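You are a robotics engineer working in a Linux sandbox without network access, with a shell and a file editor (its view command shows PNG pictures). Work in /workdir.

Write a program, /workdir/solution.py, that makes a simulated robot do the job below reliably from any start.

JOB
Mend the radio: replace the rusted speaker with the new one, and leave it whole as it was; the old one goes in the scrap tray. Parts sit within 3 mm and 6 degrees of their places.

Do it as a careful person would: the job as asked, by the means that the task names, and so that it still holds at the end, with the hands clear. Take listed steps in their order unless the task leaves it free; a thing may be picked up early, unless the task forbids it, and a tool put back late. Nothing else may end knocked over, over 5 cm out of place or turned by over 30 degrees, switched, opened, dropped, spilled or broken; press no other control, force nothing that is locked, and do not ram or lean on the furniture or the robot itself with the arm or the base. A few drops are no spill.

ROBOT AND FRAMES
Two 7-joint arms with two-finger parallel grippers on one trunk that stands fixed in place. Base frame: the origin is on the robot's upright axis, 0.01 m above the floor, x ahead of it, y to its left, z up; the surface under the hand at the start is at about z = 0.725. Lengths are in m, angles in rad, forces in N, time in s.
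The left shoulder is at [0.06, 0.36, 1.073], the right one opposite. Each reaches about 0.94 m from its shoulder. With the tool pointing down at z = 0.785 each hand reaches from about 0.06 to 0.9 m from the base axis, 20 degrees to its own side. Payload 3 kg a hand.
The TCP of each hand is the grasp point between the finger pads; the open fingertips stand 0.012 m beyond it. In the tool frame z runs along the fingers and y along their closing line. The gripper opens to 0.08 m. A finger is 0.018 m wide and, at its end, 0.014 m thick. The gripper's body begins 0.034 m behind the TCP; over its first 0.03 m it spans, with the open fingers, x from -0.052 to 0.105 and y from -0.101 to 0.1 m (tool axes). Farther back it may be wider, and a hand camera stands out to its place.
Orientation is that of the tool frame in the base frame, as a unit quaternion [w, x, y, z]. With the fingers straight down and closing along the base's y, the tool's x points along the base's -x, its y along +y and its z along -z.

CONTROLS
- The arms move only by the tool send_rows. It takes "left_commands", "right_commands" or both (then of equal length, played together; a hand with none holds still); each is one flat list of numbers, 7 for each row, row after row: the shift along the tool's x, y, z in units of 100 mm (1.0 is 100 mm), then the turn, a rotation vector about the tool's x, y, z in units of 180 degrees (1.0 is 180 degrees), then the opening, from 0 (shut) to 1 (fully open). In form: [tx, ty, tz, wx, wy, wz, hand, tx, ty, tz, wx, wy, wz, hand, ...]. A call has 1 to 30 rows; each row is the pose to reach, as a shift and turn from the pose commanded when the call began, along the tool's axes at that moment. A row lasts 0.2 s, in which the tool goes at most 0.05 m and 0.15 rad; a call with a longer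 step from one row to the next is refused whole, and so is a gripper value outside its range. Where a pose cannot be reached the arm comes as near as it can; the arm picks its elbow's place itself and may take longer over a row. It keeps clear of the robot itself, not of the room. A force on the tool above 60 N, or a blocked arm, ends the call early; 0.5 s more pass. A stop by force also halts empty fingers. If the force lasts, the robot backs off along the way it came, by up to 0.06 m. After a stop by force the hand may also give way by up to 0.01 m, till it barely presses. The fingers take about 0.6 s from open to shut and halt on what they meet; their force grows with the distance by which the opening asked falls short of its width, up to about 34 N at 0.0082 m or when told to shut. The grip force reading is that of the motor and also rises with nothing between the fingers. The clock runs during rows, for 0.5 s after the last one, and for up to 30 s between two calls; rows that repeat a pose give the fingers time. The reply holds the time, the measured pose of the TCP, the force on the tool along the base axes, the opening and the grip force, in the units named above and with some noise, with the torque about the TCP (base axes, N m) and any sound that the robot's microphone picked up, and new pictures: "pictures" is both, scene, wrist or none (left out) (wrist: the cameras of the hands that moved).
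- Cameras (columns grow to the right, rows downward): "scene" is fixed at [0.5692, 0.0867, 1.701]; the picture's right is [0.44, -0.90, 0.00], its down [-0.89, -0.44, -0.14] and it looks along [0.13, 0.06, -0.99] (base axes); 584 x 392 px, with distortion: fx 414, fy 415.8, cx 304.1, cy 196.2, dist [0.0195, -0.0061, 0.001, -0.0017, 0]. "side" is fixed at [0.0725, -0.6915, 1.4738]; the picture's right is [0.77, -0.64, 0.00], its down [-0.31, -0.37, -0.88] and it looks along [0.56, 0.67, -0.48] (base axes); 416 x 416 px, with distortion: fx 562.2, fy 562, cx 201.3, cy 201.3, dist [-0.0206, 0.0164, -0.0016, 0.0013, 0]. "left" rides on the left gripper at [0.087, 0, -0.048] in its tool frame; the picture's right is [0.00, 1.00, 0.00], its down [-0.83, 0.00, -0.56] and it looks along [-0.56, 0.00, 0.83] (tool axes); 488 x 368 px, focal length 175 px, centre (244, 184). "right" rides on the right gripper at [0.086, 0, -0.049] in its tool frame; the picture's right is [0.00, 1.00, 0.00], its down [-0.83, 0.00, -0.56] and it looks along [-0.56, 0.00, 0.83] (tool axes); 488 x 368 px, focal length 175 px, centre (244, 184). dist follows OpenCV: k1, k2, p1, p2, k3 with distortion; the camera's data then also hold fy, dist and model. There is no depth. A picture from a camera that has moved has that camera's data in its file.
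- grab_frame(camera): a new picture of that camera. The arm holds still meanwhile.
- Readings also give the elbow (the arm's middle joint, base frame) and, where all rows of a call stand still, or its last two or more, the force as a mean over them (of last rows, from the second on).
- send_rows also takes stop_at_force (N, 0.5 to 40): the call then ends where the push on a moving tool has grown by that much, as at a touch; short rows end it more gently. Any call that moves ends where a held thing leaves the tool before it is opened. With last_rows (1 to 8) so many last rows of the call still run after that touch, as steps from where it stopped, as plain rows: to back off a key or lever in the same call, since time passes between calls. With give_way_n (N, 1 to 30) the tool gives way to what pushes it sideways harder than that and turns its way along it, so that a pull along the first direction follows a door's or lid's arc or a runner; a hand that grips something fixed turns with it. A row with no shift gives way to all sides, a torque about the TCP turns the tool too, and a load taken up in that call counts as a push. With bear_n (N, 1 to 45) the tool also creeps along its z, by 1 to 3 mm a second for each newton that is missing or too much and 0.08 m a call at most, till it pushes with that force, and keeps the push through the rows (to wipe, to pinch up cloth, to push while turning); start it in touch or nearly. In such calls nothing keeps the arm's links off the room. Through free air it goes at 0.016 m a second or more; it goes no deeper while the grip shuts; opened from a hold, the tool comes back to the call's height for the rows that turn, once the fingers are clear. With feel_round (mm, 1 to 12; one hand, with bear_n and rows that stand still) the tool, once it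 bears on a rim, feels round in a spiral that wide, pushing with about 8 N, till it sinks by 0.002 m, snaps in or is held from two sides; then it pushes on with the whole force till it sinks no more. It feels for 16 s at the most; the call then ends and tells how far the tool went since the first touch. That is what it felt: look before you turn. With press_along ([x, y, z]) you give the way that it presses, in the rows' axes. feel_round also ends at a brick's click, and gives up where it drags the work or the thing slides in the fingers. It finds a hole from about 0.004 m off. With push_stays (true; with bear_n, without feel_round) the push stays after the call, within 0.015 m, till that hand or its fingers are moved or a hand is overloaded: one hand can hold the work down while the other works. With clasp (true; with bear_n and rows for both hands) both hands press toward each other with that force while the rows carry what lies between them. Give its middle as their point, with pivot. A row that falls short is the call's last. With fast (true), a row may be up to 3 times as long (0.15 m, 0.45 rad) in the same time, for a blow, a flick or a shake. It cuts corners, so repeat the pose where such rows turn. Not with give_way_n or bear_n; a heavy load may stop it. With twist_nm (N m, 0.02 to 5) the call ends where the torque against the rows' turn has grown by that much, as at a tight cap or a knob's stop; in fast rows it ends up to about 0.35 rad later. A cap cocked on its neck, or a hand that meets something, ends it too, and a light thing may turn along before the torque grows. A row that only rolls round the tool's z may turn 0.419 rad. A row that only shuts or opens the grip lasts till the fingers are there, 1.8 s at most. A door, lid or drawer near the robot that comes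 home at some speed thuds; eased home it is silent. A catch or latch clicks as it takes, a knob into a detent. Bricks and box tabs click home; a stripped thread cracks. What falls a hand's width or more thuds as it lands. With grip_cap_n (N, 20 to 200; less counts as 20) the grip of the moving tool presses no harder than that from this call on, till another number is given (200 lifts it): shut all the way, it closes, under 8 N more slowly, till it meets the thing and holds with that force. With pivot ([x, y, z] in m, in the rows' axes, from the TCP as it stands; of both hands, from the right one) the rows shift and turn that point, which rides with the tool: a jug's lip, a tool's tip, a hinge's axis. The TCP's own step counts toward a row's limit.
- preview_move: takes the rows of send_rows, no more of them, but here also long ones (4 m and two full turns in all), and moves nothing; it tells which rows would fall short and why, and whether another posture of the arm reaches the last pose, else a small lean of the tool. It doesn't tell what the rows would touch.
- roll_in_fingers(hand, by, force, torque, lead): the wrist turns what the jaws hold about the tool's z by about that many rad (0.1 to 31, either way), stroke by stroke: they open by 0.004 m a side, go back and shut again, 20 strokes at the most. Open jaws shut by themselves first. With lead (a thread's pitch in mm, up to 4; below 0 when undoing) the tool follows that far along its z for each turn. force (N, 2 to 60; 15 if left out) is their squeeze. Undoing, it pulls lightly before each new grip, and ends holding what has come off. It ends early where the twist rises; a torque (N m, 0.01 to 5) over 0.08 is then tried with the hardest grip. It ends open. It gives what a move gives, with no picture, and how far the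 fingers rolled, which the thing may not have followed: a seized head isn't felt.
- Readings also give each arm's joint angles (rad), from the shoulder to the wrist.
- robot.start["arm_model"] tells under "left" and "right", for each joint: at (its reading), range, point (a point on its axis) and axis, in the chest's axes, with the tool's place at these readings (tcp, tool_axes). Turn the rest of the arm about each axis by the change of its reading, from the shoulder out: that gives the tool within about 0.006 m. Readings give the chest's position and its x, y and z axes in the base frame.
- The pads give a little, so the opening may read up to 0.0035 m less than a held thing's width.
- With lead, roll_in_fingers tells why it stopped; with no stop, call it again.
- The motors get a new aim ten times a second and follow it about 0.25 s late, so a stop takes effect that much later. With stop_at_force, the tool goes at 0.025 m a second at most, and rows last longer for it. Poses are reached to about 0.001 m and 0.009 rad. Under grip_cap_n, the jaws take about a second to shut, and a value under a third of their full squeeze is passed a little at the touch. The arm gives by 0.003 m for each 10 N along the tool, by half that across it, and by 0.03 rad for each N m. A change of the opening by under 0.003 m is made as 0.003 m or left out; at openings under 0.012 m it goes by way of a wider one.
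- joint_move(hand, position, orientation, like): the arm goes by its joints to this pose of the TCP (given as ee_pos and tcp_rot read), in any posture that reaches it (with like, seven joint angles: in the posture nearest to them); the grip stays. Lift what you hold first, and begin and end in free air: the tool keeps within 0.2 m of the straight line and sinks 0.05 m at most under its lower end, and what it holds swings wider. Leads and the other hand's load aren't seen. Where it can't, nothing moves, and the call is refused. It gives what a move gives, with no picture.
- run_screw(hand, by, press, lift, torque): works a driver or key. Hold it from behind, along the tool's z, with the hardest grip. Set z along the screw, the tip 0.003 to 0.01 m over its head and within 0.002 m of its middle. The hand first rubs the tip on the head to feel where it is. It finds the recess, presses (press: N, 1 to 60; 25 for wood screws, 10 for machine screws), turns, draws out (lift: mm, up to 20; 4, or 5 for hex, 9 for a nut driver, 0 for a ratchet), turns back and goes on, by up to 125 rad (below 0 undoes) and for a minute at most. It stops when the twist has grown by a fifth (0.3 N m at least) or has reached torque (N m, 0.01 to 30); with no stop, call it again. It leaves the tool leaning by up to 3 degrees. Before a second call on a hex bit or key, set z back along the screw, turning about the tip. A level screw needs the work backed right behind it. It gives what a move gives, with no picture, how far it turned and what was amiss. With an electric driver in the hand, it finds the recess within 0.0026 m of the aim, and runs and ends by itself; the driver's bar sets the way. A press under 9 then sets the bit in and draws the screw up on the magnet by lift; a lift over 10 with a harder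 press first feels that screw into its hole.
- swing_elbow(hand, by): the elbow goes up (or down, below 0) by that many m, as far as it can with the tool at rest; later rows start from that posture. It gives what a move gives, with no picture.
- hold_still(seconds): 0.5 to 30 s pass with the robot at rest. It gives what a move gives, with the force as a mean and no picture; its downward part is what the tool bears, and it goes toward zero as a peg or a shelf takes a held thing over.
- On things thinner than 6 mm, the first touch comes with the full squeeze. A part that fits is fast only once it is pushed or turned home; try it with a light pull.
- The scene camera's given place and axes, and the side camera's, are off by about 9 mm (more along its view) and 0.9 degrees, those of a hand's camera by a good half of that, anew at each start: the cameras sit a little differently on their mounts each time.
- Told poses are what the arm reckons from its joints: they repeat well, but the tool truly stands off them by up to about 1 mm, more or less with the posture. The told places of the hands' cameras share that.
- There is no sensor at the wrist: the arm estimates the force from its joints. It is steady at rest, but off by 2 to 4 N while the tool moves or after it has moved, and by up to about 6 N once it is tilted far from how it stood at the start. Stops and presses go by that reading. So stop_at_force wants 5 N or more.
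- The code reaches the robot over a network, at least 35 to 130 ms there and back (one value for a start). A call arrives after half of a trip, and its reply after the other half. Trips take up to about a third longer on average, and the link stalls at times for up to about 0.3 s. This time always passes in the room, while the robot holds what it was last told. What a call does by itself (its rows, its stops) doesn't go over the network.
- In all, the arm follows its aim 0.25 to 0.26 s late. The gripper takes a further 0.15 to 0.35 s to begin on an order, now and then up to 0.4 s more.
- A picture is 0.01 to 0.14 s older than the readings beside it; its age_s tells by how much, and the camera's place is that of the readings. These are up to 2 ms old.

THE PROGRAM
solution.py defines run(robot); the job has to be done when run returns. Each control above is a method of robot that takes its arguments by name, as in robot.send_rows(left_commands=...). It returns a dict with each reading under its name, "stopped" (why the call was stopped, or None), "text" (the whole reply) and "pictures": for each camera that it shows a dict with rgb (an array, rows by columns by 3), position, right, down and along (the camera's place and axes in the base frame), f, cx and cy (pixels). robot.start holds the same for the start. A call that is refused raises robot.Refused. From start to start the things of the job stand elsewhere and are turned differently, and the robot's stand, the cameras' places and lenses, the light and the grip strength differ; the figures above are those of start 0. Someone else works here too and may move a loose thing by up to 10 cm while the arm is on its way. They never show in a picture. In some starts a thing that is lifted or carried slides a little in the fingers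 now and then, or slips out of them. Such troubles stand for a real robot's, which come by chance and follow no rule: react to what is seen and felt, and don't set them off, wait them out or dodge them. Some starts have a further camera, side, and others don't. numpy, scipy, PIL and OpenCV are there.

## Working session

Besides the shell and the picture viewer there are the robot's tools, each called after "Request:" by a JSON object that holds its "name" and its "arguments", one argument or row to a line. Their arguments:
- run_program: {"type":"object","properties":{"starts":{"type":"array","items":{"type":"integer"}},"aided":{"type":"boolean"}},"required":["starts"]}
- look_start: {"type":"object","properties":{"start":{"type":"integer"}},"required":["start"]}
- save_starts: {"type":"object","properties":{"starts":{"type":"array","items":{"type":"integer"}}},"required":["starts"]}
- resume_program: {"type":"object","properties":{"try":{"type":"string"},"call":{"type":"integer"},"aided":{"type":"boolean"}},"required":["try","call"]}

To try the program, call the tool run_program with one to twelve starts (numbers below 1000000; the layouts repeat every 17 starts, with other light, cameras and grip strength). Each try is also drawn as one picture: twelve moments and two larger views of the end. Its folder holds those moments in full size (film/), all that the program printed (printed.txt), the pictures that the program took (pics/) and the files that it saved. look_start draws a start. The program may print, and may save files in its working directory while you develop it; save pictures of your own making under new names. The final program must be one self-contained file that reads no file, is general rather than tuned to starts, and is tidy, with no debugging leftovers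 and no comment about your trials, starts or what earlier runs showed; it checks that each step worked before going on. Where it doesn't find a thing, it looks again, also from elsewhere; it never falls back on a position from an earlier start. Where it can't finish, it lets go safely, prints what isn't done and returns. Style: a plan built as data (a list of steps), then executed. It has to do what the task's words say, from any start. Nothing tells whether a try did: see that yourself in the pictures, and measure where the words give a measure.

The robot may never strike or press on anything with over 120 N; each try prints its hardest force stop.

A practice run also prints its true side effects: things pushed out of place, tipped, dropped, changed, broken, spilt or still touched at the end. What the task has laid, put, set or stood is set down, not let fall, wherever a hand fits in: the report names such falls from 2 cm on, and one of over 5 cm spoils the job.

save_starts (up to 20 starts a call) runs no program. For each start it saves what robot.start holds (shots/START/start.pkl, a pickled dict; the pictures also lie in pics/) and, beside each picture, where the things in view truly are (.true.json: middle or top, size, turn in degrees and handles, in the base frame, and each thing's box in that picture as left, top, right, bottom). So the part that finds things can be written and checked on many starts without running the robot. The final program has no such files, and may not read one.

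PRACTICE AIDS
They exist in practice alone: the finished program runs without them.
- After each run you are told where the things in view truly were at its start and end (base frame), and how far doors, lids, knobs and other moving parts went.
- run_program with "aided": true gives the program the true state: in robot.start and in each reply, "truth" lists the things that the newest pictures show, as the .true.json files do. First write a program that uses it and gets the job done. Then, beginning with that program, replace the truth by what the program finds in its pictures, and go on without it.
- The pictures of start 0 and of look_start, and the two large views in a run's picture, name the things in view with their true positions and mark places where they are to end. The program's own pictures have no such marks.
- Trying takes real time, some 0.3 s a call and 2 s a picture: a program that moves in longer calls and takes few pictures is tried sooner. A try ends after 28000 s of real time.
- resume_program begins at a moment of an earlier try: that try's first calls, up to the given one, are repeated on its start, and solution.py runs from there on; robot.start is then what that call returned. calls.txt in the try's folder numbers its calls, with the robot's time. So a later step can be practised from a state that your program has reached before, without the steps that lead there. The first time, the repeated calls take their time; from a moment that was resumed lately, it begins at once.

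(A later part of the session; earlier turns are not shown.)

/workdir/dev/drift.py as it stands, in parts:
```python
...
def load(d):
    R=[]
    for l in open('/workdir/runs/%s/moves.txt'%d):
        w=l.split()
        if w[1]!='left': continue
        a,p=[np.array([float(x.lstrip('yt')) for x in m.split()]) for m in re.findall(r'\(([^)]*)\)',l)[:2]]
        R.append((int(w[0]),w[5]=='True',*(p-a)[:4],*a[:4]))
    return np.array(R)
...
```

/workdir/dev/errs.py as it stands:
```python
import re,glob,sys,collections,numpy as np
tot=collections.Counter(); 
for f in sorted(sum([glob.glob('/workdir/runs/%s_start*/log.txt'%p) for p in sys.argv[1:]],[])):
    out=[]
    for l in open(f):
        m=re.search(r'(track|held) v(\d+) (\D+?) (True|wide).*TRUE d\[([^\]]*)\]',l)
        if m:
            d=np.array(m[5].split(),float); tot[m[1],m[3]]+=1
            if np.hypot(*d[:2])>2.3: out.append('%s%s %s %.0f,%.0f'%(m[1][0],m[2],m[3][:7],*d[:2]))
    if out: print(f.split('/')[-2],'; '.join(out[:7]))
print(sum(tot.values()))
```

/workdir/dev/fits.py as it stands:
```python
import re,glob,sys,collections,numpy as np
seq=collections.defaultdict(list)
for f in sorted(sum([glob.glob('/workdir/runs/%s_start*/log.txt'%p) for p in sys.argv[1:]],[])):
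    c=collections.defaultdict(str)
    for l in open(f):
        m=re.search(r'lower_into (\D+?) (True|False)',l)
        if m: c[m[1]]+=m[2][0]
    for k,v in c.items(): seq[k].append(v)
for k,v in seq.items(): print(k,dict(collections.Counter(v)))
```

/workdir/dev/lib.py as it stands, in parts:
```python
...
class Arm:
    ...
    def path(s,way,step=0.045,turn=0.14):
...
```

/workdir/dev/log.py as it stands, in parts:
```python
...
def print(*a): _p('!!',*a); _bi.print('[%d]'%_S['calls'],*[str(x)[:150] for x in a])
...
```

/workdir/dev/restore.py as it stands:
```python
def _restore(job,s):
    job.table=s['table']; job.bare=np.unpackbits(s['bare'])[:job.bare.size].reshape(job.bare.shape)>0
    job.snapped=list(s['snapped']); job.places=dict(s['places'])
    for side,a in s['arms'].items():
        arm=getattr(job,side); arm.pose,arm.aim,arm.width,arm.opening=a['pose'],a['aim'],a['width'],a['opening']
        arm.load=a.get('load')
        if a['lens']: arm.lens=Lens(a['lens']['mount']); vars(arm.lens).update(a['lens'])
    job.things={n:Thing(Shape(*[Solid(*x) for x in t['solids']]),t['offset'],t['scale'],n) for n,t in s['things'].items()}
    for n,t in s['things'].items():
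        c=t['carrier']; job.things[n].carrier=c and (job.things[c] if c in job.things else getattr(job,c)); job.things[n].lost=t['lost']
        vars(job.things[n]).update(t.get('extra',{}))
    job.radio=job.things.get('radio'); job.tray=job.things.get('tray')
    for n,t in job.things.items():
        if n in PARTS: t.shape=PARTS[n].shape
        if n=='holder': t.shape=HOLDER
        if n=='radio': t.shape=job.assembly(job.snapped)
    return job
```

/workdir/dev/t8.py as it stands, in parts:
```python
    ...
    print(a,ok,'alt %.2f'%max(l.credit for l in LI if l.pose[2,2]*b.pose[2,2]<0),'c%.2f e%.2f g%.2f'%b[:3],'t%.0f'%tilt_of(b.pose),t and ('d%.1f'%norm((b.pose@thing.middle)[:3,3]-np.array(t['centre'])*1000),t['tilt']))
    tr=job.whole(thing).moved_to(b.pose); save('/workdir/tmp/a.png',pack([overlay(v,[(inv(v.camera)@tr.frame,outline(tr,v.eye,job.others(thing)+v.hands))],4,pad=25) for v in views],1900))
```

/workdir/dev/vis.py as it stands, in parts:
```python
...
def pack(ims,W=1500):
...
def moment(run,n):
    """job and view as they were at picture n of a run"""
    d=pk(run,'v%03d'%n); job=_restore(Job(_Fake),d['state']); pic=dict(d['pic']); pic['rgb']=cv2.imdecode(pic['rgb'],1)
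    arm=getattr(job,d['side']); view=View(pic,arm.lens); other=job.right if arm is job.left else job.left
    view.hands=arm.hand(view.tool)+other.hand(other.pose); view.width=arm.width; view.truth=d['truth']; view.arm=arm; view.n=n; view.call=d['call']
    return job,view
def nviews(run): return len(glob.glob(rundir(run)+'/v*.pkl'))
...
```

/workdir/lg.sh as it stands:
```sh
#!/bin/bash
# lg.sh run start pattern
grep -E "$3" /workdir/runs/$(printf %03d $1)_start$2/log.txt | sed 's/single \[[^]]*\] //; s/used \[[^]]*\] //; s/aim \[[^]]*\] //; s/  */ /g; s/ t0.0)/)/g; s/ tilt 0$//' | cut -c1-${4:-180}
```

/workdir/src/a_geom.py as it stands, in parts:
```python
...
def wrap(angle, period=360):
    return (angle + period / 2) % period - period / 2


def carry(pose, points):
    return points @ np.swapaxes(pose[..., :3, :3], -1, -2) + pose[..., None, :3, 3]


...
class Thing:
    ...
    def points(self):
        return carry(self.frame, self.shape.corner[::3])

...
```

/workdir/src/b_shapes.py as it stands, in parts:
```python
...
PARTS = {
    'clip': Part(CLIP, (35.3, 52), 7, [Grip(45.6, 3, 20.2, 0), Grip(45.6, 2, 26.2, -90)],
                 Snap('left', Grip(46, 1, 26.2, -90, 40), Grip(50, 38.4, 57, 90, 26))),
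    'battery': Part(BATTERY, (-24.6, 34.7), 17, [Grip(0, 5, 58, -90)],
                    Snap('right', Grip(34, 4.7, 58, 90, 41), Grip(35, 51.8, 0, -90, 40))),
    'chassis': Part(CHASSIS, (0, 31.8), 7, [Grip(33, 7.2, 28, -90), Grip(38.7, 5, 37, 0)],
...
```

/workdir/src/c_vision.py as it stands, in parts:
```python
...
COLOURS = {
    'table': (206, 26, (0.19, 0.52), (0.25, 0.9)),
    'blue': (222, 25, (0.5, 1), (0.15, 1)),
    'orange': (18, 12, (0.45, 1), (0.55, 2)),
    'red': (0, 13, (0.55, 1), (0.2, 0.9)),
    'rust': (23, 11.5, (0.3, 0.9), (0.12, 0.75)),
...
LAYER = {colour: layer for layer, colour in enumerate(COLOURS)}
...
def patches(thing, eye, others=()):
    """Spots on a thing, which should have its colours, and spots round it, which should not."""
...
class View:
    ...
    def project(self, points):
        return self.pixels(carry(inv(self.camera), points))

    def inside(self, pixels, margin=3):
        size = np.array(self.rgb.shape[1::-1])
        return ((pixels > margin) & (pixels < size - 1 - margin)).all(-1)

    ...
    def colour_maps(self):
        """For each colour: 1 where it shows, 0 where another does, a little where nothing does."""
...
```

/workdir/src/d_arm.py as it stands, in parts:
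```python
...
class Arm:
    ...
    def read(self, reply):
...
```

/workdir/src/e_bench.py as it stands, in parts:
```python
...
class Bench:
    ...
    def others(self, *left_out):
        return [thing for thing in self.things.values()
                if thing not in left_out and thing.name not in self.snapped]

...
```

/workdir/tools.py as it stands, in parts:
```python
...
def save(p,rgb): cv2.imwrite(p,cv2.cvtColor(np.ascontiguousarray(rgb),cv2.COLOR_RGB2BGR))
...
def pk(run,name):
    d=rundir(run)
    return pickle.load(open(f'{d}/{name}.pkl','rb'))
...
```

Request:
{"name": "run_program", "arguments": {
  "starts": [240,241,242,243,244,245,246,247],
  "aided": true
}}

```text
start 240: the program ran to its end; ended at 742 s after 448 calls; force stops 0; side effects: none; picture: runs/056_start240/film.png
truly, at the start (base frame, m): new speaker middle [0.824, -0.044, 0.743], turned -110.0 degrees; radio chassis middle [0.807, 0.122, 0.784], turned -99.0 degrees; flat battery pack middle [0.803, 0.098, 0.786], turned -99.0 degrees; belt clip middle [0.812, 0.156, 0.8], turned -99.0 degrees; scrap tray top [0.742, 0.355, 0.74], turned -99.0 degrees; log book middle [0.558, -0.335, 0.745], turned -95.0 degrees; scrap tray middle [0.742, 0.355, 0.747], turned -99.0 degrees; radio housing middle [0.814, 0.173, 0.773], turned -99.0 degrees
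truly, at the end (base frame, m): new speaker middle [0.803, 0.092, 0.753], turned -107.0 degrees; radio chassis middle [0.808, 0.122, 0.784], turned -99.0 degrees; flat battery pack middle [0.804, 0.098, 0.786], turned -99.0 degrees; belt clip middle [0.812, 0.156, 0.8], turned -99.0 degrees; rusted speaker middle [0.741, 0.36, 0.747], turned -90.0 degrees; scrap tray top [0.744, 0.355, 0.74], turned -99.0 degrees; yellow t-shirt middle [0.725, -0.492, 0.741], its own corners (two of the hem, then the upper outer ends) [[0.977, -0.249, 0.738], [0.899, -0.741, 0.738], [0.545, -0.835, 0.739], [0.917, -0.221, 0.739]], the middle of its top edge [0.843, -0.599, 0.742], 61% lying open; log book middle [0.558, -0.335, 0.745], turned -95.0 degrees; scrap tray middle [0.744, 0.355, 0.747], turned -99.0 degrees; radio housing middle [0.814, 0.173, 0.773], turned -99.0 degrees
[351] still v65 battery False e0.00 c0.00 TRUE d[-92.1   3.3   1. ] yaw-1.1 tilt 0
[448] The radio is mended.
calls 448 pics 81 sim 742 real 506

start 241: the program ran to its end; ended at 799 s after 485 calls; force stops 0; side effects: none; picture: runs/056_start241/film.png
truly, at the start (base frame, m): new speaker middle [0.706, -0.091, 0.734], turned -126.0 degrees; radio chassis middle [0.815, 0.115, 0.776], turned -98.0 degrees; flat battery pack middle [0.811, 0.091, 0.778], turned -98.0 degrees; belt clip middle [0.82, 0.15, 0.793], turned -98.0 degrees; scrap tray top [0.748, 0.347, 0.732], turned -98.0 degrees; log book middle [0.57, -0.344, 0.737], turned -94.0 degrees; scrap tray middle [0.748, 0.347, 0.739], turned -98.0 degrees
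truly, at the end (base frame, m): new speaker middle [0.812, 0.086, 0.745], turned -130.0 degrees; radio chassis middle [0.815, 0.116, 0.776], turned -98.0 degrees; flat battery pack middle [0.812, 0.091, 0.778], turned -98.0 degrees; belt clip middle [0.82, 0.15, 0.793], turned -99.0 degrees; rusted speaker middle [0.745, 0.352, 0.738], turned -89.0 degrees; scrap tray top [0.748, 0.347, 0.732], turned -98.0 degrees; yellow t-shirt middle [0.739, -0.499, 0.732], its own corners (two of the hem, then the upper outer ends) [[0.989, -0.254, 0.729], [0.916, -0.747, 0.729], [0.563, -0.845, 0.73], [0.928, -0.227, 0.73]], the middle of its top edge [0.859, -0.605, 0.734], 61% lying open; log book middle [0.57, -0.344, 0.737], turned -94.0 degrees; scrap tray middle [0.748, 0.347, 0.739], turned -98.0 degrees; torch middle [0.703, -0.849, 0.771], turned -98.0 degrees; radio housing middle [0.822, 0.168, 0.765], turned -98.0 degrees
[168] take out chassis: the chassis came to rest too high
[302] still v59 board False e0.07 c0.01 TRUE d[-4.6 50.   0.2] yaw+0.1 tilt 0
[349] lower_into can False touch at [ 0.37 -0.61  8.86 -0.08 -0.13  0.28]
[358] lower_into can False touch at [ 0.17  0.16  8.66 -0.09 -0.12 -0.19]
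[485] The radio is mended.
calls 485 pics 89 sim 798 real 540

start 242: the program ran to its end; ended at 767 s after 451 calls; force stops 0; side effects: none; picture: runs/056_start242/film.png
truly, at the start (base frame, m): new speaker middle [0.659, 0.029, 0.749], turned -80.0 degrees; radio chassis middle [0.808, 0.168, 0.793], turned -96.0 degrees; flat battery pack middle [0.805, 0.143, 0.794], turned -96.0 degrees; belt clip middle [0.811, 0.203, 0.809], turned -96.0 degrees; scrap tray top [0.73, 0.397, 0.747], turned -96.0 degrees; scrap tray middle [0.73, 0.397, 0.754], turned -96.0 degrees; radio housing middle [0.812, 0.221, 0.78], turned -96.0 degrees; log book middle [0.584, -0.302, 0.751], turned -92.0 degrees
truly, at the end (base frame, m): new speaker middle [0.805, 0.138, 0.76], turned -83.0 degrees; radio chassis middle [0.808, 0.168, 0.793], turned -95.0 degrees; flat battery pack middle [0.805, 0.143, 0.794], turned -96.0 degrees; belt clip middle [0.811, 0.204, 0.809], turned -95.0 degrees; rusted speaker middle [0.732, 0.399, 0.753], turned -90.0 degrees; scrap tray top [0.73, 0.397, 0.747], turned -96.0 degrees; scrap tray middle [0.73, 0.397, 0.754], turned -96.0 degrees; yellow t-shirt middle [0.759, -0.45, 0.747], its own corners (two of the hem, then the upper outer ends) [[0.998, -0.194, 0.744], [0.947, -0.689, 0.744], [0.598, -0.802, 0.745], [0.936, -0.169, 0.745]], the middle of its top edge [0.884, -0.55, 0.748], 61% lying open; log book middle [0.584, -0.302, 0.751], turned -92.0 degrees; radio housing middle [0.811, 0.222, 0.78], turned -95.0 degrees
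[347] lower_into battery False touch at [ 0.42  0.11 15.9   0.14 -0.   -0.21]
[411] lower_into radio False touch at [-0.19 -0.11  6.69 -0.15  0.    0.04]
[417] lower_into radio False touch at [-0.    0.27  5.8   0.35 -0.03 -0.09]
[439] lower_into radio False touch at [ 0.03  1.    6.29  0.08  0.06 -0.04]
[451] The radio is mended.
calls 451 pics 82 sim 766 real 539

start 243: the program ran to its end; ended at 650 s after 400 calls; force stops 0; side effects: none; picture: runs/056_start243/film.png
truly, at the start (base frame, m): new speaker middle [0.68, -0.02, 0.74], turned -125.0 degrees; radio chassis middle [0.784, 0.223, 0.783], turned -92.0 degrees; flat battery pack middle [0.783, 0.198, 0.785], turned -92.0 degrees; belt clip middle [0.785, 0.258, 0.799], turned -92.0 degrees; scrap tray top [0.693, 0.447, 0.737], turned -92.0 degrees; log book middle [0.588, -0.259, 0.742], turned -88.0 degrees; scrap tray middle [0.693, 0.447, 0.744], turned -92.0 degrees
truly, at the end (base frame, m): new speaker middle [0.783, 0.192, 0.751], turned -122.0 degrees; radio chassis middle [0.784, 0.223, 0.783], turned -92.0 degrees; flat battery pack middle [0.783, 0.199, 0.785], turned -92.0 degrees; belt clip middle [0.785, 0.259, 0.799], turned -93.0 degrees; rusted speaker middle [0.692, 0.45, 0.744], turned -90.0 degrees; scrap tray top [0.693, 0.447, 0.737], turned -92.0 degrees; scrap tray middle [0.693, 0.447, 0.744], turned -92.0 degrees; yellow t-shirt middle [0.771, -0.396, 0.738], its own corners (two of the hem, then the upper outer ends) [[0.994, -0.127, 0.735], [0.973, -0.624, 0.735], [0.631, -0.758, 0.736], [0.932, -0.106, 0.736]], the middle of its top edge [0.901, -0.489, 0.739], 61% lying open; log book middle [0.588, -0.259, 0.742], turned -88.0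 degrees; radio housing middle [0.785, 0.277, 0.771], turned -92.0 degrees; torch middle [0.772, -0.748, 0.777], turned -92.0 degrees; earpiece case middle [0.852, -0.741, 0.745], turned -92.0 degrees
[400] The radio is mended.
calls 400 pics 72 sim 650 real 445

start 244: the program ran to its end; ended at 742 s after 432 calls; force stops 0; side effects: none; picture: runs/056_start244/film.png
truly, at the start (base frame, m): new speaker middle [0.673, 0.032, 0.736], turned -96.0 degrees; radio chassis middle [0.81, 0.239, 0.778], turned -91.0 degrees; flat battery pack middle [0.81, 0.215, 0.78], turned -91.0 degrees; belt clip middle [0.811, 0.274, 0.795], turned -91.0 degrees; scrap tray top [0.714, 0.46, 0.734], turned -91.0 degrees; log book middle [0.627, -0.248, 0.739], turned -87.0 degrees; scrap tray middle [0.714, 0.46, 0.74], turned -91.0 degrees; radio housing middle [0.81, 0.291, 0.767], turned -91.0 degrees
truly, at the end (base frame, m): new speaker middle [0.809, 0.21, 0.747], turned -96.0 degrees; radio chassis middle [0.81, 0.239, 0.778], turned -91.0 degrees; flat battery pack middle [0.809, 0.215, 0.78], turned -91.0 degrees; belt clip middle [0.81, 0.274, 0.795], turned -91.0 degrees; rusted speaker middle [0.712, 0.462, 0.74], turned -90.0 degrees; scrap tray top [0.714, 0.46, 0.734], turned -91.0 degrees; scrap tray middle [0.714, 0.46, 0.74], turned -91.0 degrees; yellow t-shirt middle [0.814, -0.38, 0.734], its own corners (two of the hem, then the upper outer ends) [[1.03, -0.105, 0.731], [1.021, -0.603, 0.731], [0.683, -0.745, 0.733], [0.967, -0.086, 0.733]], the middle of its top edge [0.946, -0.47, 0.736], 61% lying open; log book middle [0.627, -0.248, 0.739], turned -87.0 degrees; radio housing middle [0.809, 0.292, 0.767],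 turned -91.0 degrees; torch middle [0.823, -0.732, 0.776], turned -91.0 degrees; earpiece case middle [0.903, -0.723, 0.742], turned -91.0 degrees
[325] put in chassis: the load slipped in the left hand
[432] The radio is mended.
calls 432 pics 80 sim 742 real 499

start 245: the program ran to its end; ended at 810 s after 501 calls; force stops 0; side effects: none; picture: runs/056_start245/film.png
truly, at the start (base frame, m): new speaker middle [0.752, -0.012, 0.747], turned -73.0 degrees; radio chassis middle [0.812, 0.209, 0.792], turned -92.0 degrees; flat battery pack middle [0.811, 0.184, 0.793], turned -92.0 degrees; belt clip middle [0.813, 0.246, 0.809], turned -92.0 degrees; scrap tray top [0.719, 0.433, 0.744], turned -92.0 degrees; log book middle [0.62, -0.274, 0.748], turned -88.0 degrees
truly, at the end (base frame, m): new speaker middle [0.811, 0.178, 0.758], turned -74.0 degrees; radio chassis middle [0.812, 0.21, 0.792], turned -92.0 degrees; flat battery pack middle [0.811, 0.184, 0.793], turned -92.0 degrees; belt clip middle [0.813, 0.247, 0.809], turned -92.0 degrees; rusted speaker middle [0.719, 0.434, 0.751], turned -90.0 degrees; scrap tray top [0.72, 0.432, 0.744], turned -92.0 degrees; scrap tray middle [0.72, 0.432, 0.751], turned -92.0 degrees; log book middle [0.62, -0.274, 0.748], turned -88.0 degrees; yellow t-shirt middle [0.806, -0.41, 0.745], its own corners (two of the hem, then the upper outer ends) [[1.026, -0.138, 0.742], [1.009, -0.636, 0.742], [0.669, -0.773, 0.743], [0.963, -0.118, 0.743]], the middle of its top edge [0.936, -0.502, 0.746], 61% lying open; radio housing middle [0.812, 0.265, 0.779], turned -92.0 degrees; earpiece case middle [0.89, -0.754, 0.753], turned -92.0 degrees
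[263] lower_into ring False touch at [ 0.36 -0.95  9.67  0.11  0.07 -0.11]
[432] lower_into radio False touch at [ 1.09 -0.53 17.54 -2.46 -0.07  0.1 ]
[438] lower_into radio False touch at [ 0.42 -0.84 17.18 -2.06 -0.08  0.1 ]
[459] lower_into radio False touch at [-0.48  0.03  7.61 -0.08 -0.09 -0.37]
[465] lower_into radio False touch at [-0.47 -0.66  4.37 -0.17 -0.08 -0.37]
[488] lower_into radio False touch at [ 1.94 -1.24 16.95 -1.81 -0.21  0.18]
[499] radio to holder: the radio does not go into its holder
[501] The radio is mended.
calls 501 pics 91 sim 810 real 587

start 246: the program ran to its end; ended at 745 s after 465 calls; force stops 0; side effects: mend case was pushed out of place; picture: runs/056_start246/film.png
truly, at the start (base frame, m): new speaker middle [0.626, -0.054, 0.75], turned -77.0 degrees; radio chassis middle [0.793, 0.159, 0.793], turned -97.0 degrees; flat battery pack middle [0.79, 0.135, 0.794], turned -97.0 degrees; belt clip middle [0.797, 0.195, 0.809], turned -97.0 degrees; scrap tray top [0.719, 0.39, 0.747], turned -97.0 degrees; scrap tray middle [0.719, 0.39, 0.754], turned -97.0 degrees; log book middle [0.562, -0.307, 0.752], turned -93.0 degrees
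truly, at the end (base frame, m): new speaker middle [0.626, -0.054, 0.75], turned -77.0 degrees; speaker retainer middle [0.589, 0.033, 0.748], turned -97.0 degrees; circuit board middle [0.684, 0.728, 0.749], turned -97.0 degrees; shield can middle [0.595, 0.109, 0.749], turned -96.0 degrees; radio chassis middle [0.676, 0.559, 0.753], turned -96.0 degrees; flat battery pack middle [0.613, -0.151, 0.752], turned -97.0 degrees; belt clip middle [0.629, 0.416, 0.749], turned -97.0 degrees; rusted speaker middle [0.756, 0.489, 0.75], turned -93.0 degrees; scrap tray top [0.719, 0.39, 0.747], turned -97.0 degrees; yellow t-shirt middle [0.736, -0.457, 0.748], its own corners (two of the hem, then the upper outer ends) [[0.977, -0.205, 0.745], [0.92, -0.699, 0.745], [0.57, -0.807, 0.746], [0.916, -0.179, 0.746]], the middle of its top edge [0.858, -0.559, 0.749], 61% lying open; scrap tray middle [0.719, 0.39, 0.754], turned -97.0 degrees; log book middle [0.562, -0.307, 0.752], turned -93.0 degrees; radio housing middle [0.682, 0.166, 0.773], turned -97.0 degrees
[208] scrap old speaker: the scrap tray is not where it was
[229] scrap old speaker: the scrap tray is not where it was
[250] scrap old speaker: the scrap tray is not where it was
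[290] scrap old speaker: the scrap tray is not where it was
[311] scrap old speaker: the scrap tray is not where it was
[332] scrap old speaker: the scrap tray is not where it was
[374] scrap old speaker: the scrap tray is not where it was
[395] scrap old speaker: the scrap tray is not where it was
[416] scrap old speaker: the scrap tray is not where it was
[456] scrap old speaker: the scrap tray is not where it was
[465] Not done: scrap old speaker, put in new speaker, put in ring, put in board, put in can, put in chassis, put in battery, put in clip, radio to holder, 
calls 465 pics 121 sim 745 real 482

start 247: the program ran to its end; ended at 701 s after 417 calls; force stops 0; side effects: none; picture: runs/056_start247/film.png
truly, at the start (base frame, m): new speaker middle [0.715, -0.094, 0.747], turned -84.0 degrees; radio chassis middle [0.816, 0.146, 0.79], turned -98.0 degrees; flat battery pack middle [0.813, 0.122, 0.791], turned -98.0 degrees; belt clip middle [0.821, 0.181, 0.806], turned -98.0 degrees; scrap tray top [0.746, 0.377, 0.745], turned -98.0 degrees; log book middle [0.578, -0.316, 0.75], turned -94.0 degrees; scrap tray middle [0.746, 0.377, 0.753], turned -98.0 degrees; radio housing middle [0.822, 0.198, 0.778], turned -98.0 degrees
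truly, at the end (base frame, m): new speaker middle [0.813, 0.118, 0.758], turned -91.0 degrees; radio chassis middle [0.817, 0.147, 0.789], turned -97.0 degrees; flat battery pack middle [0.814, 0.123, 0.791], turned -98.0 degrees; belt clip middle [0.821, 0.181, 0.806], turned -98.0 degrees; rusted speaker middle [0.744, 0.38, 0.752], turned -90.0 degrees; scrap tray top [0.746, 0.377, 0.745], turned -98.0 degrees; yellow t-shirt middle [0.749, -0.469, 0.746], its own corners (two of the hem, then the upper outer ends) [[0.995, -0.221, 0.743], [0.929, -0.714, 0.743], [0.577, -0.817, 0.744], [0.934, -0.194, 0.744]], the middle of its top edge [0.87, -0.574, 0.747], 61% lying open; log book middle [0.578, -0.316, 0.75], turned -94.0 degrees; scrap tray middle [0.746, 0.377, 0.753], turned -98.0 degrees; radio housing middle [0.822, 0.198, 0.778], turned -97.0 degrees
[269] lower_into ring False touch at [ 0.3  -0.6   8.8  -0.01  0.07  0.2 ]
[417] The radio is mended.
calls 417 pics 76 sim 701 real 473
```

```bash
cd /workdir; python3 dev/errs.py '05[56]' | sed -E 's/t(9|10|11) radio [0-9]{3},[0-9]+;? ?//g'; python3 dev/fits.py '05[56]'
```

```text
055_start227 t28 battery -0,5; t68 chassis 0,-4
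055_start233 t28 battery 0,3; t63 chassis -0,-3
055_start234 t29 radio 0,4
055_start235 t64 battery 0,-5
055_start236 t28 battery 0,5; t88 battery 2,-1
055_start237 
055_start238 t33 chassis -0,2; t37 radio 1,2; t40 radio 1,2; t49 radio 1,2
055_start239 
056_start240 t28 battery -0,4; t63 radio 1,2; t72 radio 2,2
056_start241 
056_start242 t63 chassis -0,-4; t64 battery -1,-2; h66 battery -0,-3
056_start243 t22 radio -0,2; t25 battery 1,-2; t28 radio -0,2; t31 radio -0,2
056_start244 t28 battery 0,5
056_start245 t28 battery 0,2; t31 radio 0,3; t33 can 0,3; t34 radio 0,2
056_start246 t115 new spe -23,-134
056_start247 t28 battery 0,-2
1105
new speaker {'T': 15}
ring {'T': 13, 'FT': 2}
board {'T': 15}
can {'T': 13, 'FT': 1, 'FFT': 1}
chassis {'FT': 1, 'T': 14}
battery {'T': 13, 'FT': 2}
clip {'T': 15}
radio {'T': 13, 'FFFT': 1, 'FFFFFT': 1}
```

```bash
cd /workdir && ./lg.sh 56 246 'tray|lens' | head -12; grep -h "tray score" runs/05[3-6]*/log.txt | awk '{print $NF}' | sort | tr '\n' ' '; cd dev; python3 - <<'E'
from vis import *
for n in range(36,46):
    job,view=moment((56,246),n)
    if view.call==208: print(n)
E
```

```text
 2 lens left [-1.14 -0.88 9.48 -0. -0.19 -0.28] [220.5 215. 202. ]
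 3 lens right [ 2.21 3. -2.77 0. 0.06 0.14] [225. 211.5 209.5]
 25 radio (792.7 159.6 750.8 y-6.7) s 1.0004 lens [-0.87 -0.34 9.12 0.41 -0.38 -0.26] TRUE d[ 0.6 0.8 -0.7] yaw+0.3
 25 find_tray (717.3 396.3 742.8 y83.3) [57.62 44.18 22. ] TRUE d[-1.7 6.3 -0.2] yaw-89.7
 54 radio (676.0 112.2 742.8 y-6.8) s 0.9998 lens [-0.78 0.06 8.77 0.75 -0.36 -0.21] TRUE d[ 0. 0.3 -0.7] yaw+0.2
 208 tray score 0.22
 208 !! scrap old speaker: the scrap tray is not where it was
 219 find_tray (717.9 390.8 742.8 y84.3) [52.35 43.79 22. ] TRUE d[-1.1 0.8 -0.2] yaw-88.7
 229 tray score 0.19
 229 !! scrap old speaker: the scrap tray is not where it was
 240 find_tray (718.1 391.0 742.8 y82.9) [52.36 43.92 22. ] TRUE d[-0.9 1. -0.2] yaw+89.9
 250 tray score 0.31
0.19 0.19 0.19 0.20 0.22 0.22 0.23 0.24 0.25 0.31 0.66 0.66 0.67 0.69 0.69 0.70 0.70 0.70 0.70 0.70 0.70 0.71 0.72 0.72 0.73 0.73 0.73 0.73 0.73 0.74 0.74 0.74 0.74 0.75 0.75 0.75 0.75 0.76 0.76 0.76 0.76 0.76 0.76 0.77 0.77 0.77 0.77 0.77 0.78 0.79 0.79 0.79 0.80 0.80 0.80 0.81 0.81 0.81 0.82 0.82 0.82 0.83 0.83 0.83 0.85 0.85 0.85 0.86 0.86 0.88 39
```

```bash
cd /workdir/dev; cat > t11.py <<'E'
from vis import *
ims=[]
for run,n in (((56,246),39),((56,246),5),((56,247),39)):
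    job,view=moment(run,n)
    ims.append(np.clip(view.rgb*1.1,0,255).astype(np.uint8))
    ims.append(np.dstack([view.colour_maps[LAYER[c]] for c in ('red','rust','table')]).__mul__(255).astype(np.uint8))
    if job.tray:
        s=patches(job.tray,view.eye,job.others(job.tray)+view.hands); px=view.project(carry(job.tray.frame,s.points[s.weights>0])).round().astype(int)
        px=px[view.inside(px)]
        hsv=cv2.cvtColor(view.rgb/200,cv2.COLOR_RGB2HSV)[px[:,1],px[:,0]]; hsv[:,0]=wrap(hsv[:,0])
        print(np.percentile(hsv,[10,30,50,70,90],axis=0).T)
save('/workdir/tmp/a.png',pack(ims,1000))
E
python3 t11.py
```

```text
[[-142.45   11.81   13.31   13.87   14.92]
 [   0.34    0.8     0.85    0.9     0.98]
 [   0.27    0.34    0.39    0.46    0.53]]Traceback (most recent call last):
  File "/workdir/dev/t11.py", line 11, in <module>
    print(np.percentile(hsv,[10,30,50,70,90],axis=0).T)
          ~~~~~~~~~~~~~^^^^^^^^^^^^^^^^^^^^^^^^^^^^^
    return _quantile_unchecked(
        a, q, axis, out, overwrite_input, method, keepdims, weights)
    return _ureduce(a,
                    func=_quantile_ureduce_func,
    ...<5 lines>...
                    overwrite_input=overwrite_input,
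                    method=method)
    r = func(a, **kwargs)
    result = _quantile(arr,
                       quantiles=q,
    ...<2 lines>...
                       out=out,
                       weights=wgt)
    slices_having_nans = np.isnan(arr[-1, ...])
                                  ~~~^^^^^^^^^
IndexError: index -1 is out of bounds for axis 0 with size 0
```

View /workdir/tmp/a.png

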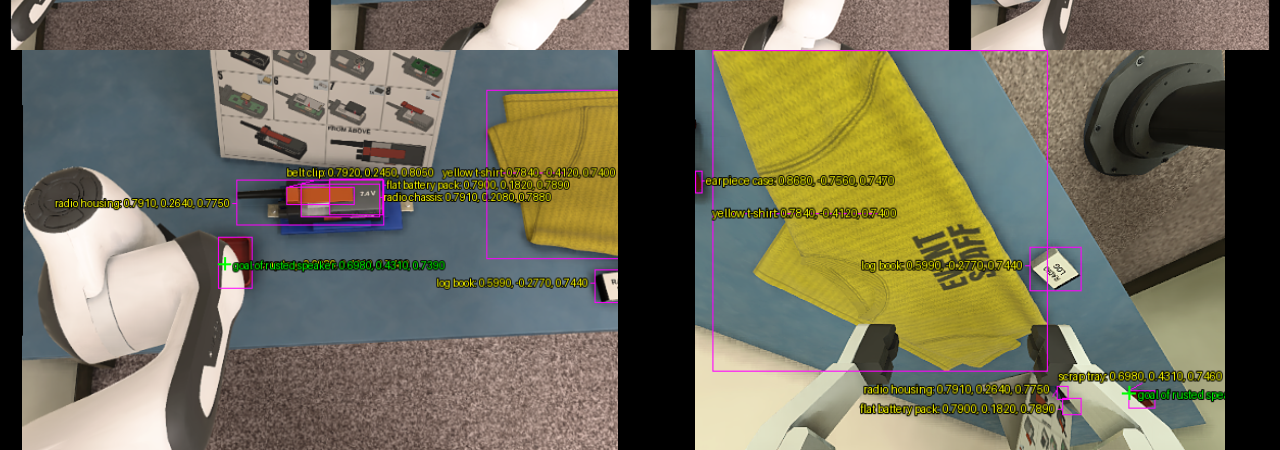

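```bash
cd /workdir/dev; ls -d ../runs/04* ../runs/05* | wc -l; du -sh ../runs; df -h /workdir | tail -1; cat > hues.py <<'E'
from vis import *
import collections,re,pickle
R=collections.defaultdict(list); seen=set()
for d in sorted(glob.glob('/workdir/runs/0[345]*_start*'),reverse=True):
    r,s=map(int,re.findall(r'\d+',d.split('/')[-1])[:2])
    if s in seen or not os.path.exists(d+'/v040.pkl') or not os.path.exists(d+'/v001.pkl'): continue
    log=open(d+'/log.txt').read()
    if 'STEP survey' not in log: continue
    seen.add(s)
    want={int(m[0]):m[1] for m in re.findall(r'still v(\d+) (\D+?) True',log)}
    calls=[int(c) for c in re.findall(r'(\d+) +tray score',log)][:2]
    for n in range(12,min(nviews((r,s)),80)):
        try:
            if n not in want and (n>55 or n<34 or pk((r,s),'v%03d'%n)['call'] not in calls): continue
            job,view=moment((r,s),n)
        except Exception as e: break
        hsv=cv2.cvtColor(view.rgb/200,cv2.COLOR_RGB2HSV)
        for t in ([job.things[want[n]]]+[o for o in job.others() if o.carrier is job.things[want[n]]]+[job.things['holder']] if n in want else [job.tray,job.things['old speaker']]):
            sp=patches(t,view.eye,job.others(t)+view.hands); px=view.project(carry(t.frame,sp.points)).round().astype(int)
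            names=np.array([list(COLOURS)[c] if w>0 else 'table' for c,w in zip(sp.colours,sp.weights)])
            for c in set(names):
                p=px[(names==c)&view.inside(px)]
                if len(p)>25 and (c!='table' or not t.carrier and t.name in PARTS and t.name!='old speaker'):
                    v=hsv[p[:,1],p[:,0]].copy(); v[:,0]=COLOURS[c][0]+wrap(v[:,0]-COLOURS[c][0])
                    R[c,t.name+('*' if t.carrier else '')].append([*np.median(v,0),(view.colour_maps[LAYER[c]][p[:,1],p[:,0]]==1).mean(),r,s,n])
pickle.dump(dict(R),open('/workdir/tmp/hues.pkl','wb'))
print(len(seen))
for k in sorted(R):
    a=np.array(R[k]); q=np.percentile(a[:,:4],[0,3,50,97,100],axis=0).T
    print('%-22s'%' '.join(k),len(a),'H',q[0].round(),'S',q[1],'V',q[2],'in',q[3][:3],a[a[:,3].argmin(),4:].astype(int))
E
time python3 hues.py
```

```text
71
5.6G	../runs
/dev/vda        252G  7.2G   75G   9% /Traceback (most recent call last):
  File "/workdir/dev/hues.py", line 6, in <module>
    if s in seen or not os.path.exists(d+'/v040.pkl') or not os.path.exists(d+'/v001.pkl'): continue
                        ^^
NameError: name 'os' is not defined. Did you mean: 's'? Or did you forget to import 'os'?

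real	0m0.436s
user	0m0.529s
sys	0m0.062s
```

```bash
cd /workdir/dev; sed -i 's/import collections,re,pickle/import collections,re,pickle,os/' hues.py; time python3 hues.py | sed 's/  */ /g; s/0\././g'
```

```text
64
any ring 76 H [-143. -139. 54. 73. 81.] S [.03 .04 .07 .12 .13] V [.23 .23 .33 .41 .45] in [1. 1. 1.] [ 56 247 49]
any ring* 45 H [11. 13. 19. 24. 25.] S [.41 .42 .49 .58 .62] V [.12 .13 .16 .19 .2 ] in [1. 1. 1.] [ 56 247 38]
black board 82 H [ 47. 58. 91. 121. 132.] S [.13 .14 .21 .37 .43] V [.08 .1 .16 .22 .23] in [.47 .48 .63] [ 48 207 36]
black board* 65 H [ 45. 47. 65. 103. 118.] S [.13 .13 .19 .31 .32] V [.05 .06 .12 .16 .18] in [.5 .53 .63] [ 54 226 32]
black radio 327 H [-149. -134. 43. 71. 82.] S [.04 .06 .12 .19 .21] V [.06 .07 .12 .17 .23] in [.7 .76 .88] [ 48 214 32]
blue holder 505 H [212. 216. 227. 235. 247.] S [.2 .35 .56 .75 .79] V [.21 .33 .48 .68 .84] in [. .14 .68] [ 40 126 38]
brass can 77 H [37. 4. 44. 47. 49.] S [.43 .43 .49 .57 .58] V [.69 .71 .88 1.14 1.14] in [.73 .74 .82] [ 48 215 33]
brass can* 64 H [38. 4. 44. 47. 49.] S [.42 .43 .48 .55 .57] V [.74 .8 .9 1. 1.06] in [.78 .79 .86] [ 53 225 32]
green board 83 H [12. 121. 129. 137. 138.] S [.39 .42 .48 .57 .59] V [.33 .35 .44 .52 .54] in [.87 .9 .96] [ 55 234 76]
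green board* 114 H [123. 124. 134. 142. 143.] S [.53 .6 .79 .89 .91] V [.11 .12 .15 .19 .2 ] in [.49 .59 .76] [ 55 234 50]
grey battery 68 H [27. 4. 56. 89. 95.] S [.02 .04 .06 .1 .1 ] V [.31 .32 .39 .47 .48] in [.8 .81 .88] [ 48 207 65]
grey battery* 1 H [65. 65. 65. 65. 65.] S [.08 .08 .08 .08 .08] V [.38 .38 .38 .38 .38] in [.96 .96 .96] [ 40 117 29]
grey radio 30 H [19. 22. 44. 55. 71.] S [.05 .06 .11 .15 .19] V [.37 .38 .49 .57 .57] in [.43 .44 .55] [ 48 214 19]
orange clip 60 H [12. 12. 19. 25. 25.] S [.52 .53 .78 .9 .93] V [.63 .65 .79 1.06 1.14] in [.55 .56 .83] [ 48 207 26]
orange clip* 3 H [17. 17. 19. 19. 2.] S [.72 .72 .73 .75 .75] V [.63 .64 .76 .81 .82] in [.72 .72 .81] [ 40 126 27]
orange radio 128 H [1. 11. 18. 24. 24.] S [.61 .64 .71 .81 .82] V [.64 .67 .79 .92 .98] in [.71 .79 .92] [ 35 104 22]
red tray 87 H [-6. -5. 4. 11. 14.] S [.67 .68 .74 .84 .87] V [.31 .35 .42 .49 .52] in [.19 .64 .76] [ 56 246 45]
rust old speaker 60 H [11. 12. 17. 21. 23.] S [.51 .52 .58 .65 .72] V [.27 .34 .4 .46 .51] in [.29 .68 .93] [ 56 243 40]
rust old speaker* 85 H [ 7. 11. 17. 22. 24.] S [.42 .43 .52 .62 .65] V [.1 .12 .24 .3 .32] in [.18 .25 .81] [ 55 237 39]
silver chassis 75 H [-119. -17. 21. 4. 45.] S [.03 .04 .05 .07 .1 ] V [.85 .93 1.03 1.22 1.24] in [.75 .78 .94] [ 48 215 30]
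silver new speaker 136 H [38. 4. 47. 55. 56.] S [.08 .09 .11 .15 .15] V [.49 .55 .72 .87 .93] in [.16 .4 .84] [ 53 223 16]
silver radio 1 H [52. 52. 52. 52. 52.] S [.09 .09 .09 .09 .09] V [.65 .65 .65 .65 .65] in [.68 .68 .68] [ 40 117 29]
silver ring 76 H [29. 34. 52. 7. 72.] S [.02 .03 .05 .09 .1 ] V [.44 .5 .63 .78 .84] in [.21 .41 .72] [ 36 119 61]
table battery 4 H [203. 204. 209. 21. 21.] S [.31 .31 .34 .39 .4 ] V [.29 .29 .33 .37 .37] in [.81 .82 .86] [ 56 247 66]
table board 83 H [188. 189. 206. 217. 22.] S [.22 .24 .32 .4 .4 ] V [.3 .32 .41 .55 .6 ] in [.83 .86 .95] [ 49 216 53]
table can 76 H [111. 159. 205. 218. 221.] S [.24 .25 .35 .41 .43] V [.17 .22 .3 .43 .45] in [.02 .22 .45] [ 53 223 57]
table chassis 75 H [195. 196. 211. 22. 223.] S [.11 .19 .27 .34 .34] V [.41 .45 .57 .82 .89] in [.23 .43 .81] [ 48 206 30]
table clip 60 H [194. 194. 211. 219. 224.] S [.2 .22 .31 .39 .43] V [.31 .35 .44 .78 .86] in [.36 .58 .7 ] [ 48 214 26]
table new speaker 136 H [187. 19. 208. 218. 222.] S [.21 .24 .32 .42 .44] V [.22 .25 .34 .52 .58] in [.33 .42 .84] [ 53 223 16]
table ring 76 H [188. 19. 208. 219. 22.] S [.24 .26 .33 .42 .42] V [.21 .25 .35 .5 .58] in [.24 .47 .89] [ 36 119 61]
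real	1m45.093s
user	1m44.183s
sys	0m0.700s
```

```bash
cd /workdir/dev; cat > t11.py <<'E'
import pickle,numpy as np
np.set_printoptions(precision=2,suppress=True,linewidth=190)
R=pickle.load(open('/workdir/tmp/hues.pkl','rb'))
keys=[('red','tray'),('rust','old speaker'),('rust','old speaker*'),('orange','radio'),('brass','can'),('green','board'),('table','board')]
S=sorted(set.intersection(*[{r[5] for r in R[k]} for k in keys]))
for ch in (0,1,2):
    M=np.array([[np.median([r[ch] for r in R[k] if r[5]==s]) for k in keys] for s in S])
    print('HSV'[ch],M.mean(0),M.std(0)); print(np.corrcoef(M.T)[:2])
    print(' red-rust',np.percentile(M[:,0]-M[:,1],[0,5,25,50,75,95,100]))
E
python3 t11.py; grep -h "track v.* old speaker" ../runs/05[3-6]*/log.txt | awk 'NR%2==0' | sed 's/.*joint//; s/  */ /g' | cut -c1-100 | head -32
```

```text
H [  3.53  17.27  16.28  17.46  43.13 129.25 204.63] [4.12 2.77 3.19 3.28 2.23 4.44 7.96]
[[ 1.    0.34  0.29  0.3   0.33  0.21 -0.19]
 [ 0.34  1.    0.97  0.39  0.34  0.21  0.07]]
 red-rust [-23.12 -21.49 -15.82 -13.32 -11.62  -6.88  -5.29]
S [0.73 0.59 0.51 0.72 0.49 0.49 0.31] [0.04 0.04 0.04 0.05 0.04 0.03 0.04]
[[1.   0.44 0.4  0.31 0.35 0.39 0.13]
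 [0.44 1.   0.91 0.6  0.41 0.55 0.44]]
 red-rust [0.05 0.08 0.12 0.15 0.17 0.2  0.24]
V [0.42 0.41 0.23 0.79 0.9  0.43 0.41] [0.04 0.03 0.03 0.06 0.1  0.04 0.05]
[[1.   0.59 0.08 0.51 0.28 0.38 0.35]
 [0.59 1.   0.08 0.38 0.21 0.2  0.14]]
 red-rust [-0.07 -0.04 -0.    0.02  0.04  0.06  0.07]
 [-0.21 -0.06 0. ] e0.81 c0.84 e0.81 c0.86 TRUE d[0.3 0.3 0.2] yaw+0.0 tilt 0
 [-0.29 0.11 0. ] e0.87 c0.87 e0.87 c0.88 TRUE d[-0. 0.3 0.9] yaw+0.0 tilt 0
 [-0.29 -0.18 0. ] e0.78 c0.93 e0.79 c0.92 TRUE d[ 0.1 -0.1 0. ] yaw+0.0 tilt 0
 [-0.04 -0.08 0. ] e0.85 c0.86 e0.85 c0.86 TRUE d[-0.1 -1.1 0.1] yaw+0.0 tilt 0
 [-0.07 0.35 0. ] e0.77 c0.89 e0.77 c0.90 TRUE d[-0.3 0.2 -0.1] yaw+0.0 tilt 0
 [0.3 0.07 0. ] e0.81 c0.89 e0.81 c0.89 TRUE d[-0. -0.3 -0.4] yaw+0.0 tilt 0
 [-0.58 -0.37 0. ] e0.87 c0.98 e0.86 c0.98 TRUE d[0.6 0. 0.4] yaw+0.0 tilt 0
 [0.14 0.25 0. ] e0.71 c0.93 e0.71 c0.93 TRUE d[ 0.7 0.1 -0.3] yaw+0.0 tilt 0
 [-0.22 0.04 0. ] e0.69 c0.98 e0.70 c0.98 TRUE d[ 0.5 0.4 -0.7] yaw+0.0 tilt 0
 [-0.23 0.01 0. ] e0.71 c0.82 e0.70 c0.84 TRUE d[-0.3 -0.3 -0.4] yaw+0.0 tilt 0
 [-0.48 1.06 0. ] e0.72 c0.91 e0.72 c0.91 TRUE d[-0.1 1.8 -0.3] yaw+0.0 tilt 0
 [-0.89 -0.02 0. ] e0.77 c0.96 e0.77 c0.95 TRUE d[-0.4 0.2 -0.8] yaw+0.0 tilt 0
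 [ 0.26 -0.41 0. ] e0.78 c0.85 e0.78 c0.82 TRUE d[ 1.6 -0.8 0.3] yaw+0.0 tilt 0
 [-1.12 0.02 0. ] e0.85 c0.95 e0.85 c0.95 TRUE d[ 1. -0.6 0.4] yaw+0.0 tilt 0
 [-0.4 -0.13 0. ] e0.69 c0.79 e0.69 c0.77 TRUE d[ 0.5 -0.4 0.1] yaw+0.0 tilt 0
 [-1.89 0.18 0. ] e0.59 c1.00 e0.58 c0.98 TRUE d[-0.2 0.1 0. ] yaw+0.0 tilt 0
 [-0.81 -0.32 0. ] e0.68 c0.79 e0.69 c0.78 TRUE d[-0.1 -0.1 0.2] yaw+0.0 tilt 0
 [-0.59 -0.27 0. ] e0.68 c0.97 e0.68 c0.98 TRUE d[ 0.6 -1.1 -0.3] yaw+0.0 tilt 0
 [-1.32 -0.69 0. ] e0.51 c0.96 e0.51 c0.96 TRUE d[-0.2 0.4 0.1] yaw+0.0 tilt 0
 [-2.09 0.24 0. ] e0.73 c0.95 e0.73 c0.97 TRUE d[0.1 0.2 0.7] yaw+0.0 tilt 0
 [-1.01 -0.38 0. ] e0.28 c0.44 e0.72 c0.45 TRUE d[0.5 0.1 0.3] yaw+0.0 tilt 0
 [-0.35 -0.03 0. ] e0.61 c0.90 e0.61 c0.89 TRUE d[-0.4 1.8 -0.1] yaw+0.0 tilt 0
 [0.55 0.09 0. ] e0.81 c0.93 e0.81 c0.93 TRUE d[ 0.9 -0.1 0.5] yaw+0.0 tilt 0
 [ 0.07 -0.2 0. ] e0.89 c0.96 e0.89 c0.96 TRUE d[ 0.2 1.4 -0.4] yaw+0.0 tilt 0
 [-0.61 -0.4 0. ] e0.66 c0.97 e0.66 c0.97 TRUE d[-0.1 0. 0.1] yaw+0.0 tilt 0
 [0.13 0.32 0. ] e0.41 c0.86 e0.84 c0.98 TRUE d[ 0. -0.4 -0.1] yaw+0.0 tilt 0
 [-0.14 0.25 0. ] e0.77 c0.29 e0.78 c0.26 TRUE d[-0.7 2.3 -1. ] yaw+0.0 tilt 0
 [-1.82 -0.63 -0. ] e0.83 c0.92 e0.83 c0.92 TRUE d[-0.4 -0.1 0.2] yaw+0.0 tilt 0
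 [-0.34 0.57 0. ] e0.68 c0.86 e0.68 c0.86 TRUE d[-0.6 2.4 -0.7] yaw+0.0 tilt 0
 [-1.69 -0.08 0. ] e0.91 c0.93 e0.90 c0.91 TRUE d[-0.5 -0.1 -1. ] yaw+0.0 tilt 0
 [-0.17 0.97 0. ] e0.88 c0.94 e0.88 c0.94 TRUE d[ 0.4 -0.5 -1. ] yaw+0.0 tilt 0
 [-0.37 -0.64 0. ] e0.89 c0.86 e0.89 c0.89 TRUE d[ 0.4 -0.1 -1. ] yaw+0.0 tilt 0
```

```bash
cd /workdir/dev; cat > t11.py <<'E'
import pickle,numpy as np
np.set_printoptions(precision=2,suppress=True,linewidth=190)
R=pickle.load(open('/workdir/tmp/hues.pkl','rb'))
for k in [('red','tray'),('rust','old speaker'),('rust','old speaker*'),('orange','radio'),('orange','clip')]:
    a=np.array(R[k]); g=1-a[:,1]*(1-np.maximum(a[:,0],0)/60)
    print(k,np.sort(g)[:5],np.median(g).round(2),np.sort(g)[-5:],'V',np.sort(a[:,2])[:4],'H',np.sort(a[:,0])[[0,1,-2,-1]])
for k in [('blue','holder'),('green','board*'),('silver','ring'),('silver','new speaker')]:
    a=np.array(R[k]); print(k); print(a[np.argsort(a[:,3])[:3]])
E
python3 t11.py
```

```text
('red', 'tray') [0.25 0.26 0.26 0.26 0.26] 0.31 [0.37 0.38 0.38 0.39 0.41] V [0.31 0.33 0.35 0.36] H [-6.06 -6.01 13.31 13.61]
('rust', 'old speaker') [0.53 0.53 0.54 0.55 0.55] 0.58 [0.62 0.63 0.64 0.64 0.64] V [0.27 0.32 0.35 0.35] H [10.71 11.15 21.88 23.34]
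('rust', 'old speaker*') [0.55 0.56 0.57 0.58 0.58] 0.63 [0.68 0.68 0.69 0.69 0.71] V [0.1  0.12 0.12 0.12] H [ 7.08  9.41 23.23 23.56]
('orange', 'radio') [0.41 0.43 0.44 0.44 0.44] 0.5 [0.58 0.58 0.58 0.58 0.58] V [0.64 0.64 0.65 0.67] H [10.48 10.5  24.31 24.45]
('orange', 'clip') [0.38 0.39 0.39 0.39 0.4 ] 0.46 [0.62 0.62 0.63 0.65 0.66] V [0.63 0.64 0.66 0.68] H [11.9  12.14 24.89 24.91]
('blue', 'holder')
[[233.78   0.28   0.59   0.    40.   126.    38.  ]
 [233.02   0.31   0.52   0.01  40.   130.    30.  ]
 [234.22   0.26   0.52   0.03  35.   107.    27.  ]]
('green', 'board*')
[[130.33   0.6    0.12   0.49  55.   234.    50.  ]
 [128.     0.79   0.12   0.51  55.   239.    35.  ]
 [130.56   0.7    0.12   0.54  55.   234.    47.  ]]
('silver', 'ring')
[[ 40.45   0.09   0.44   0.21  36.   119.    61.  ]
 [ 53.55   0.07   0.47   0.27  49.   208.    49.  ]
 [ 39.6    0.07   0.5    0.4   54.   228.    64.  ]]
('silver', 'new speaker')
[[ 43.77   0.1    0.49   0.16  53.   223.    16.  ]
 [ 51.86   0.11   0.52   0.22  56.   240.    16.  ]
 [ 47.9    0.12   0.53   0.23  48.   206.    16.  ]]
```

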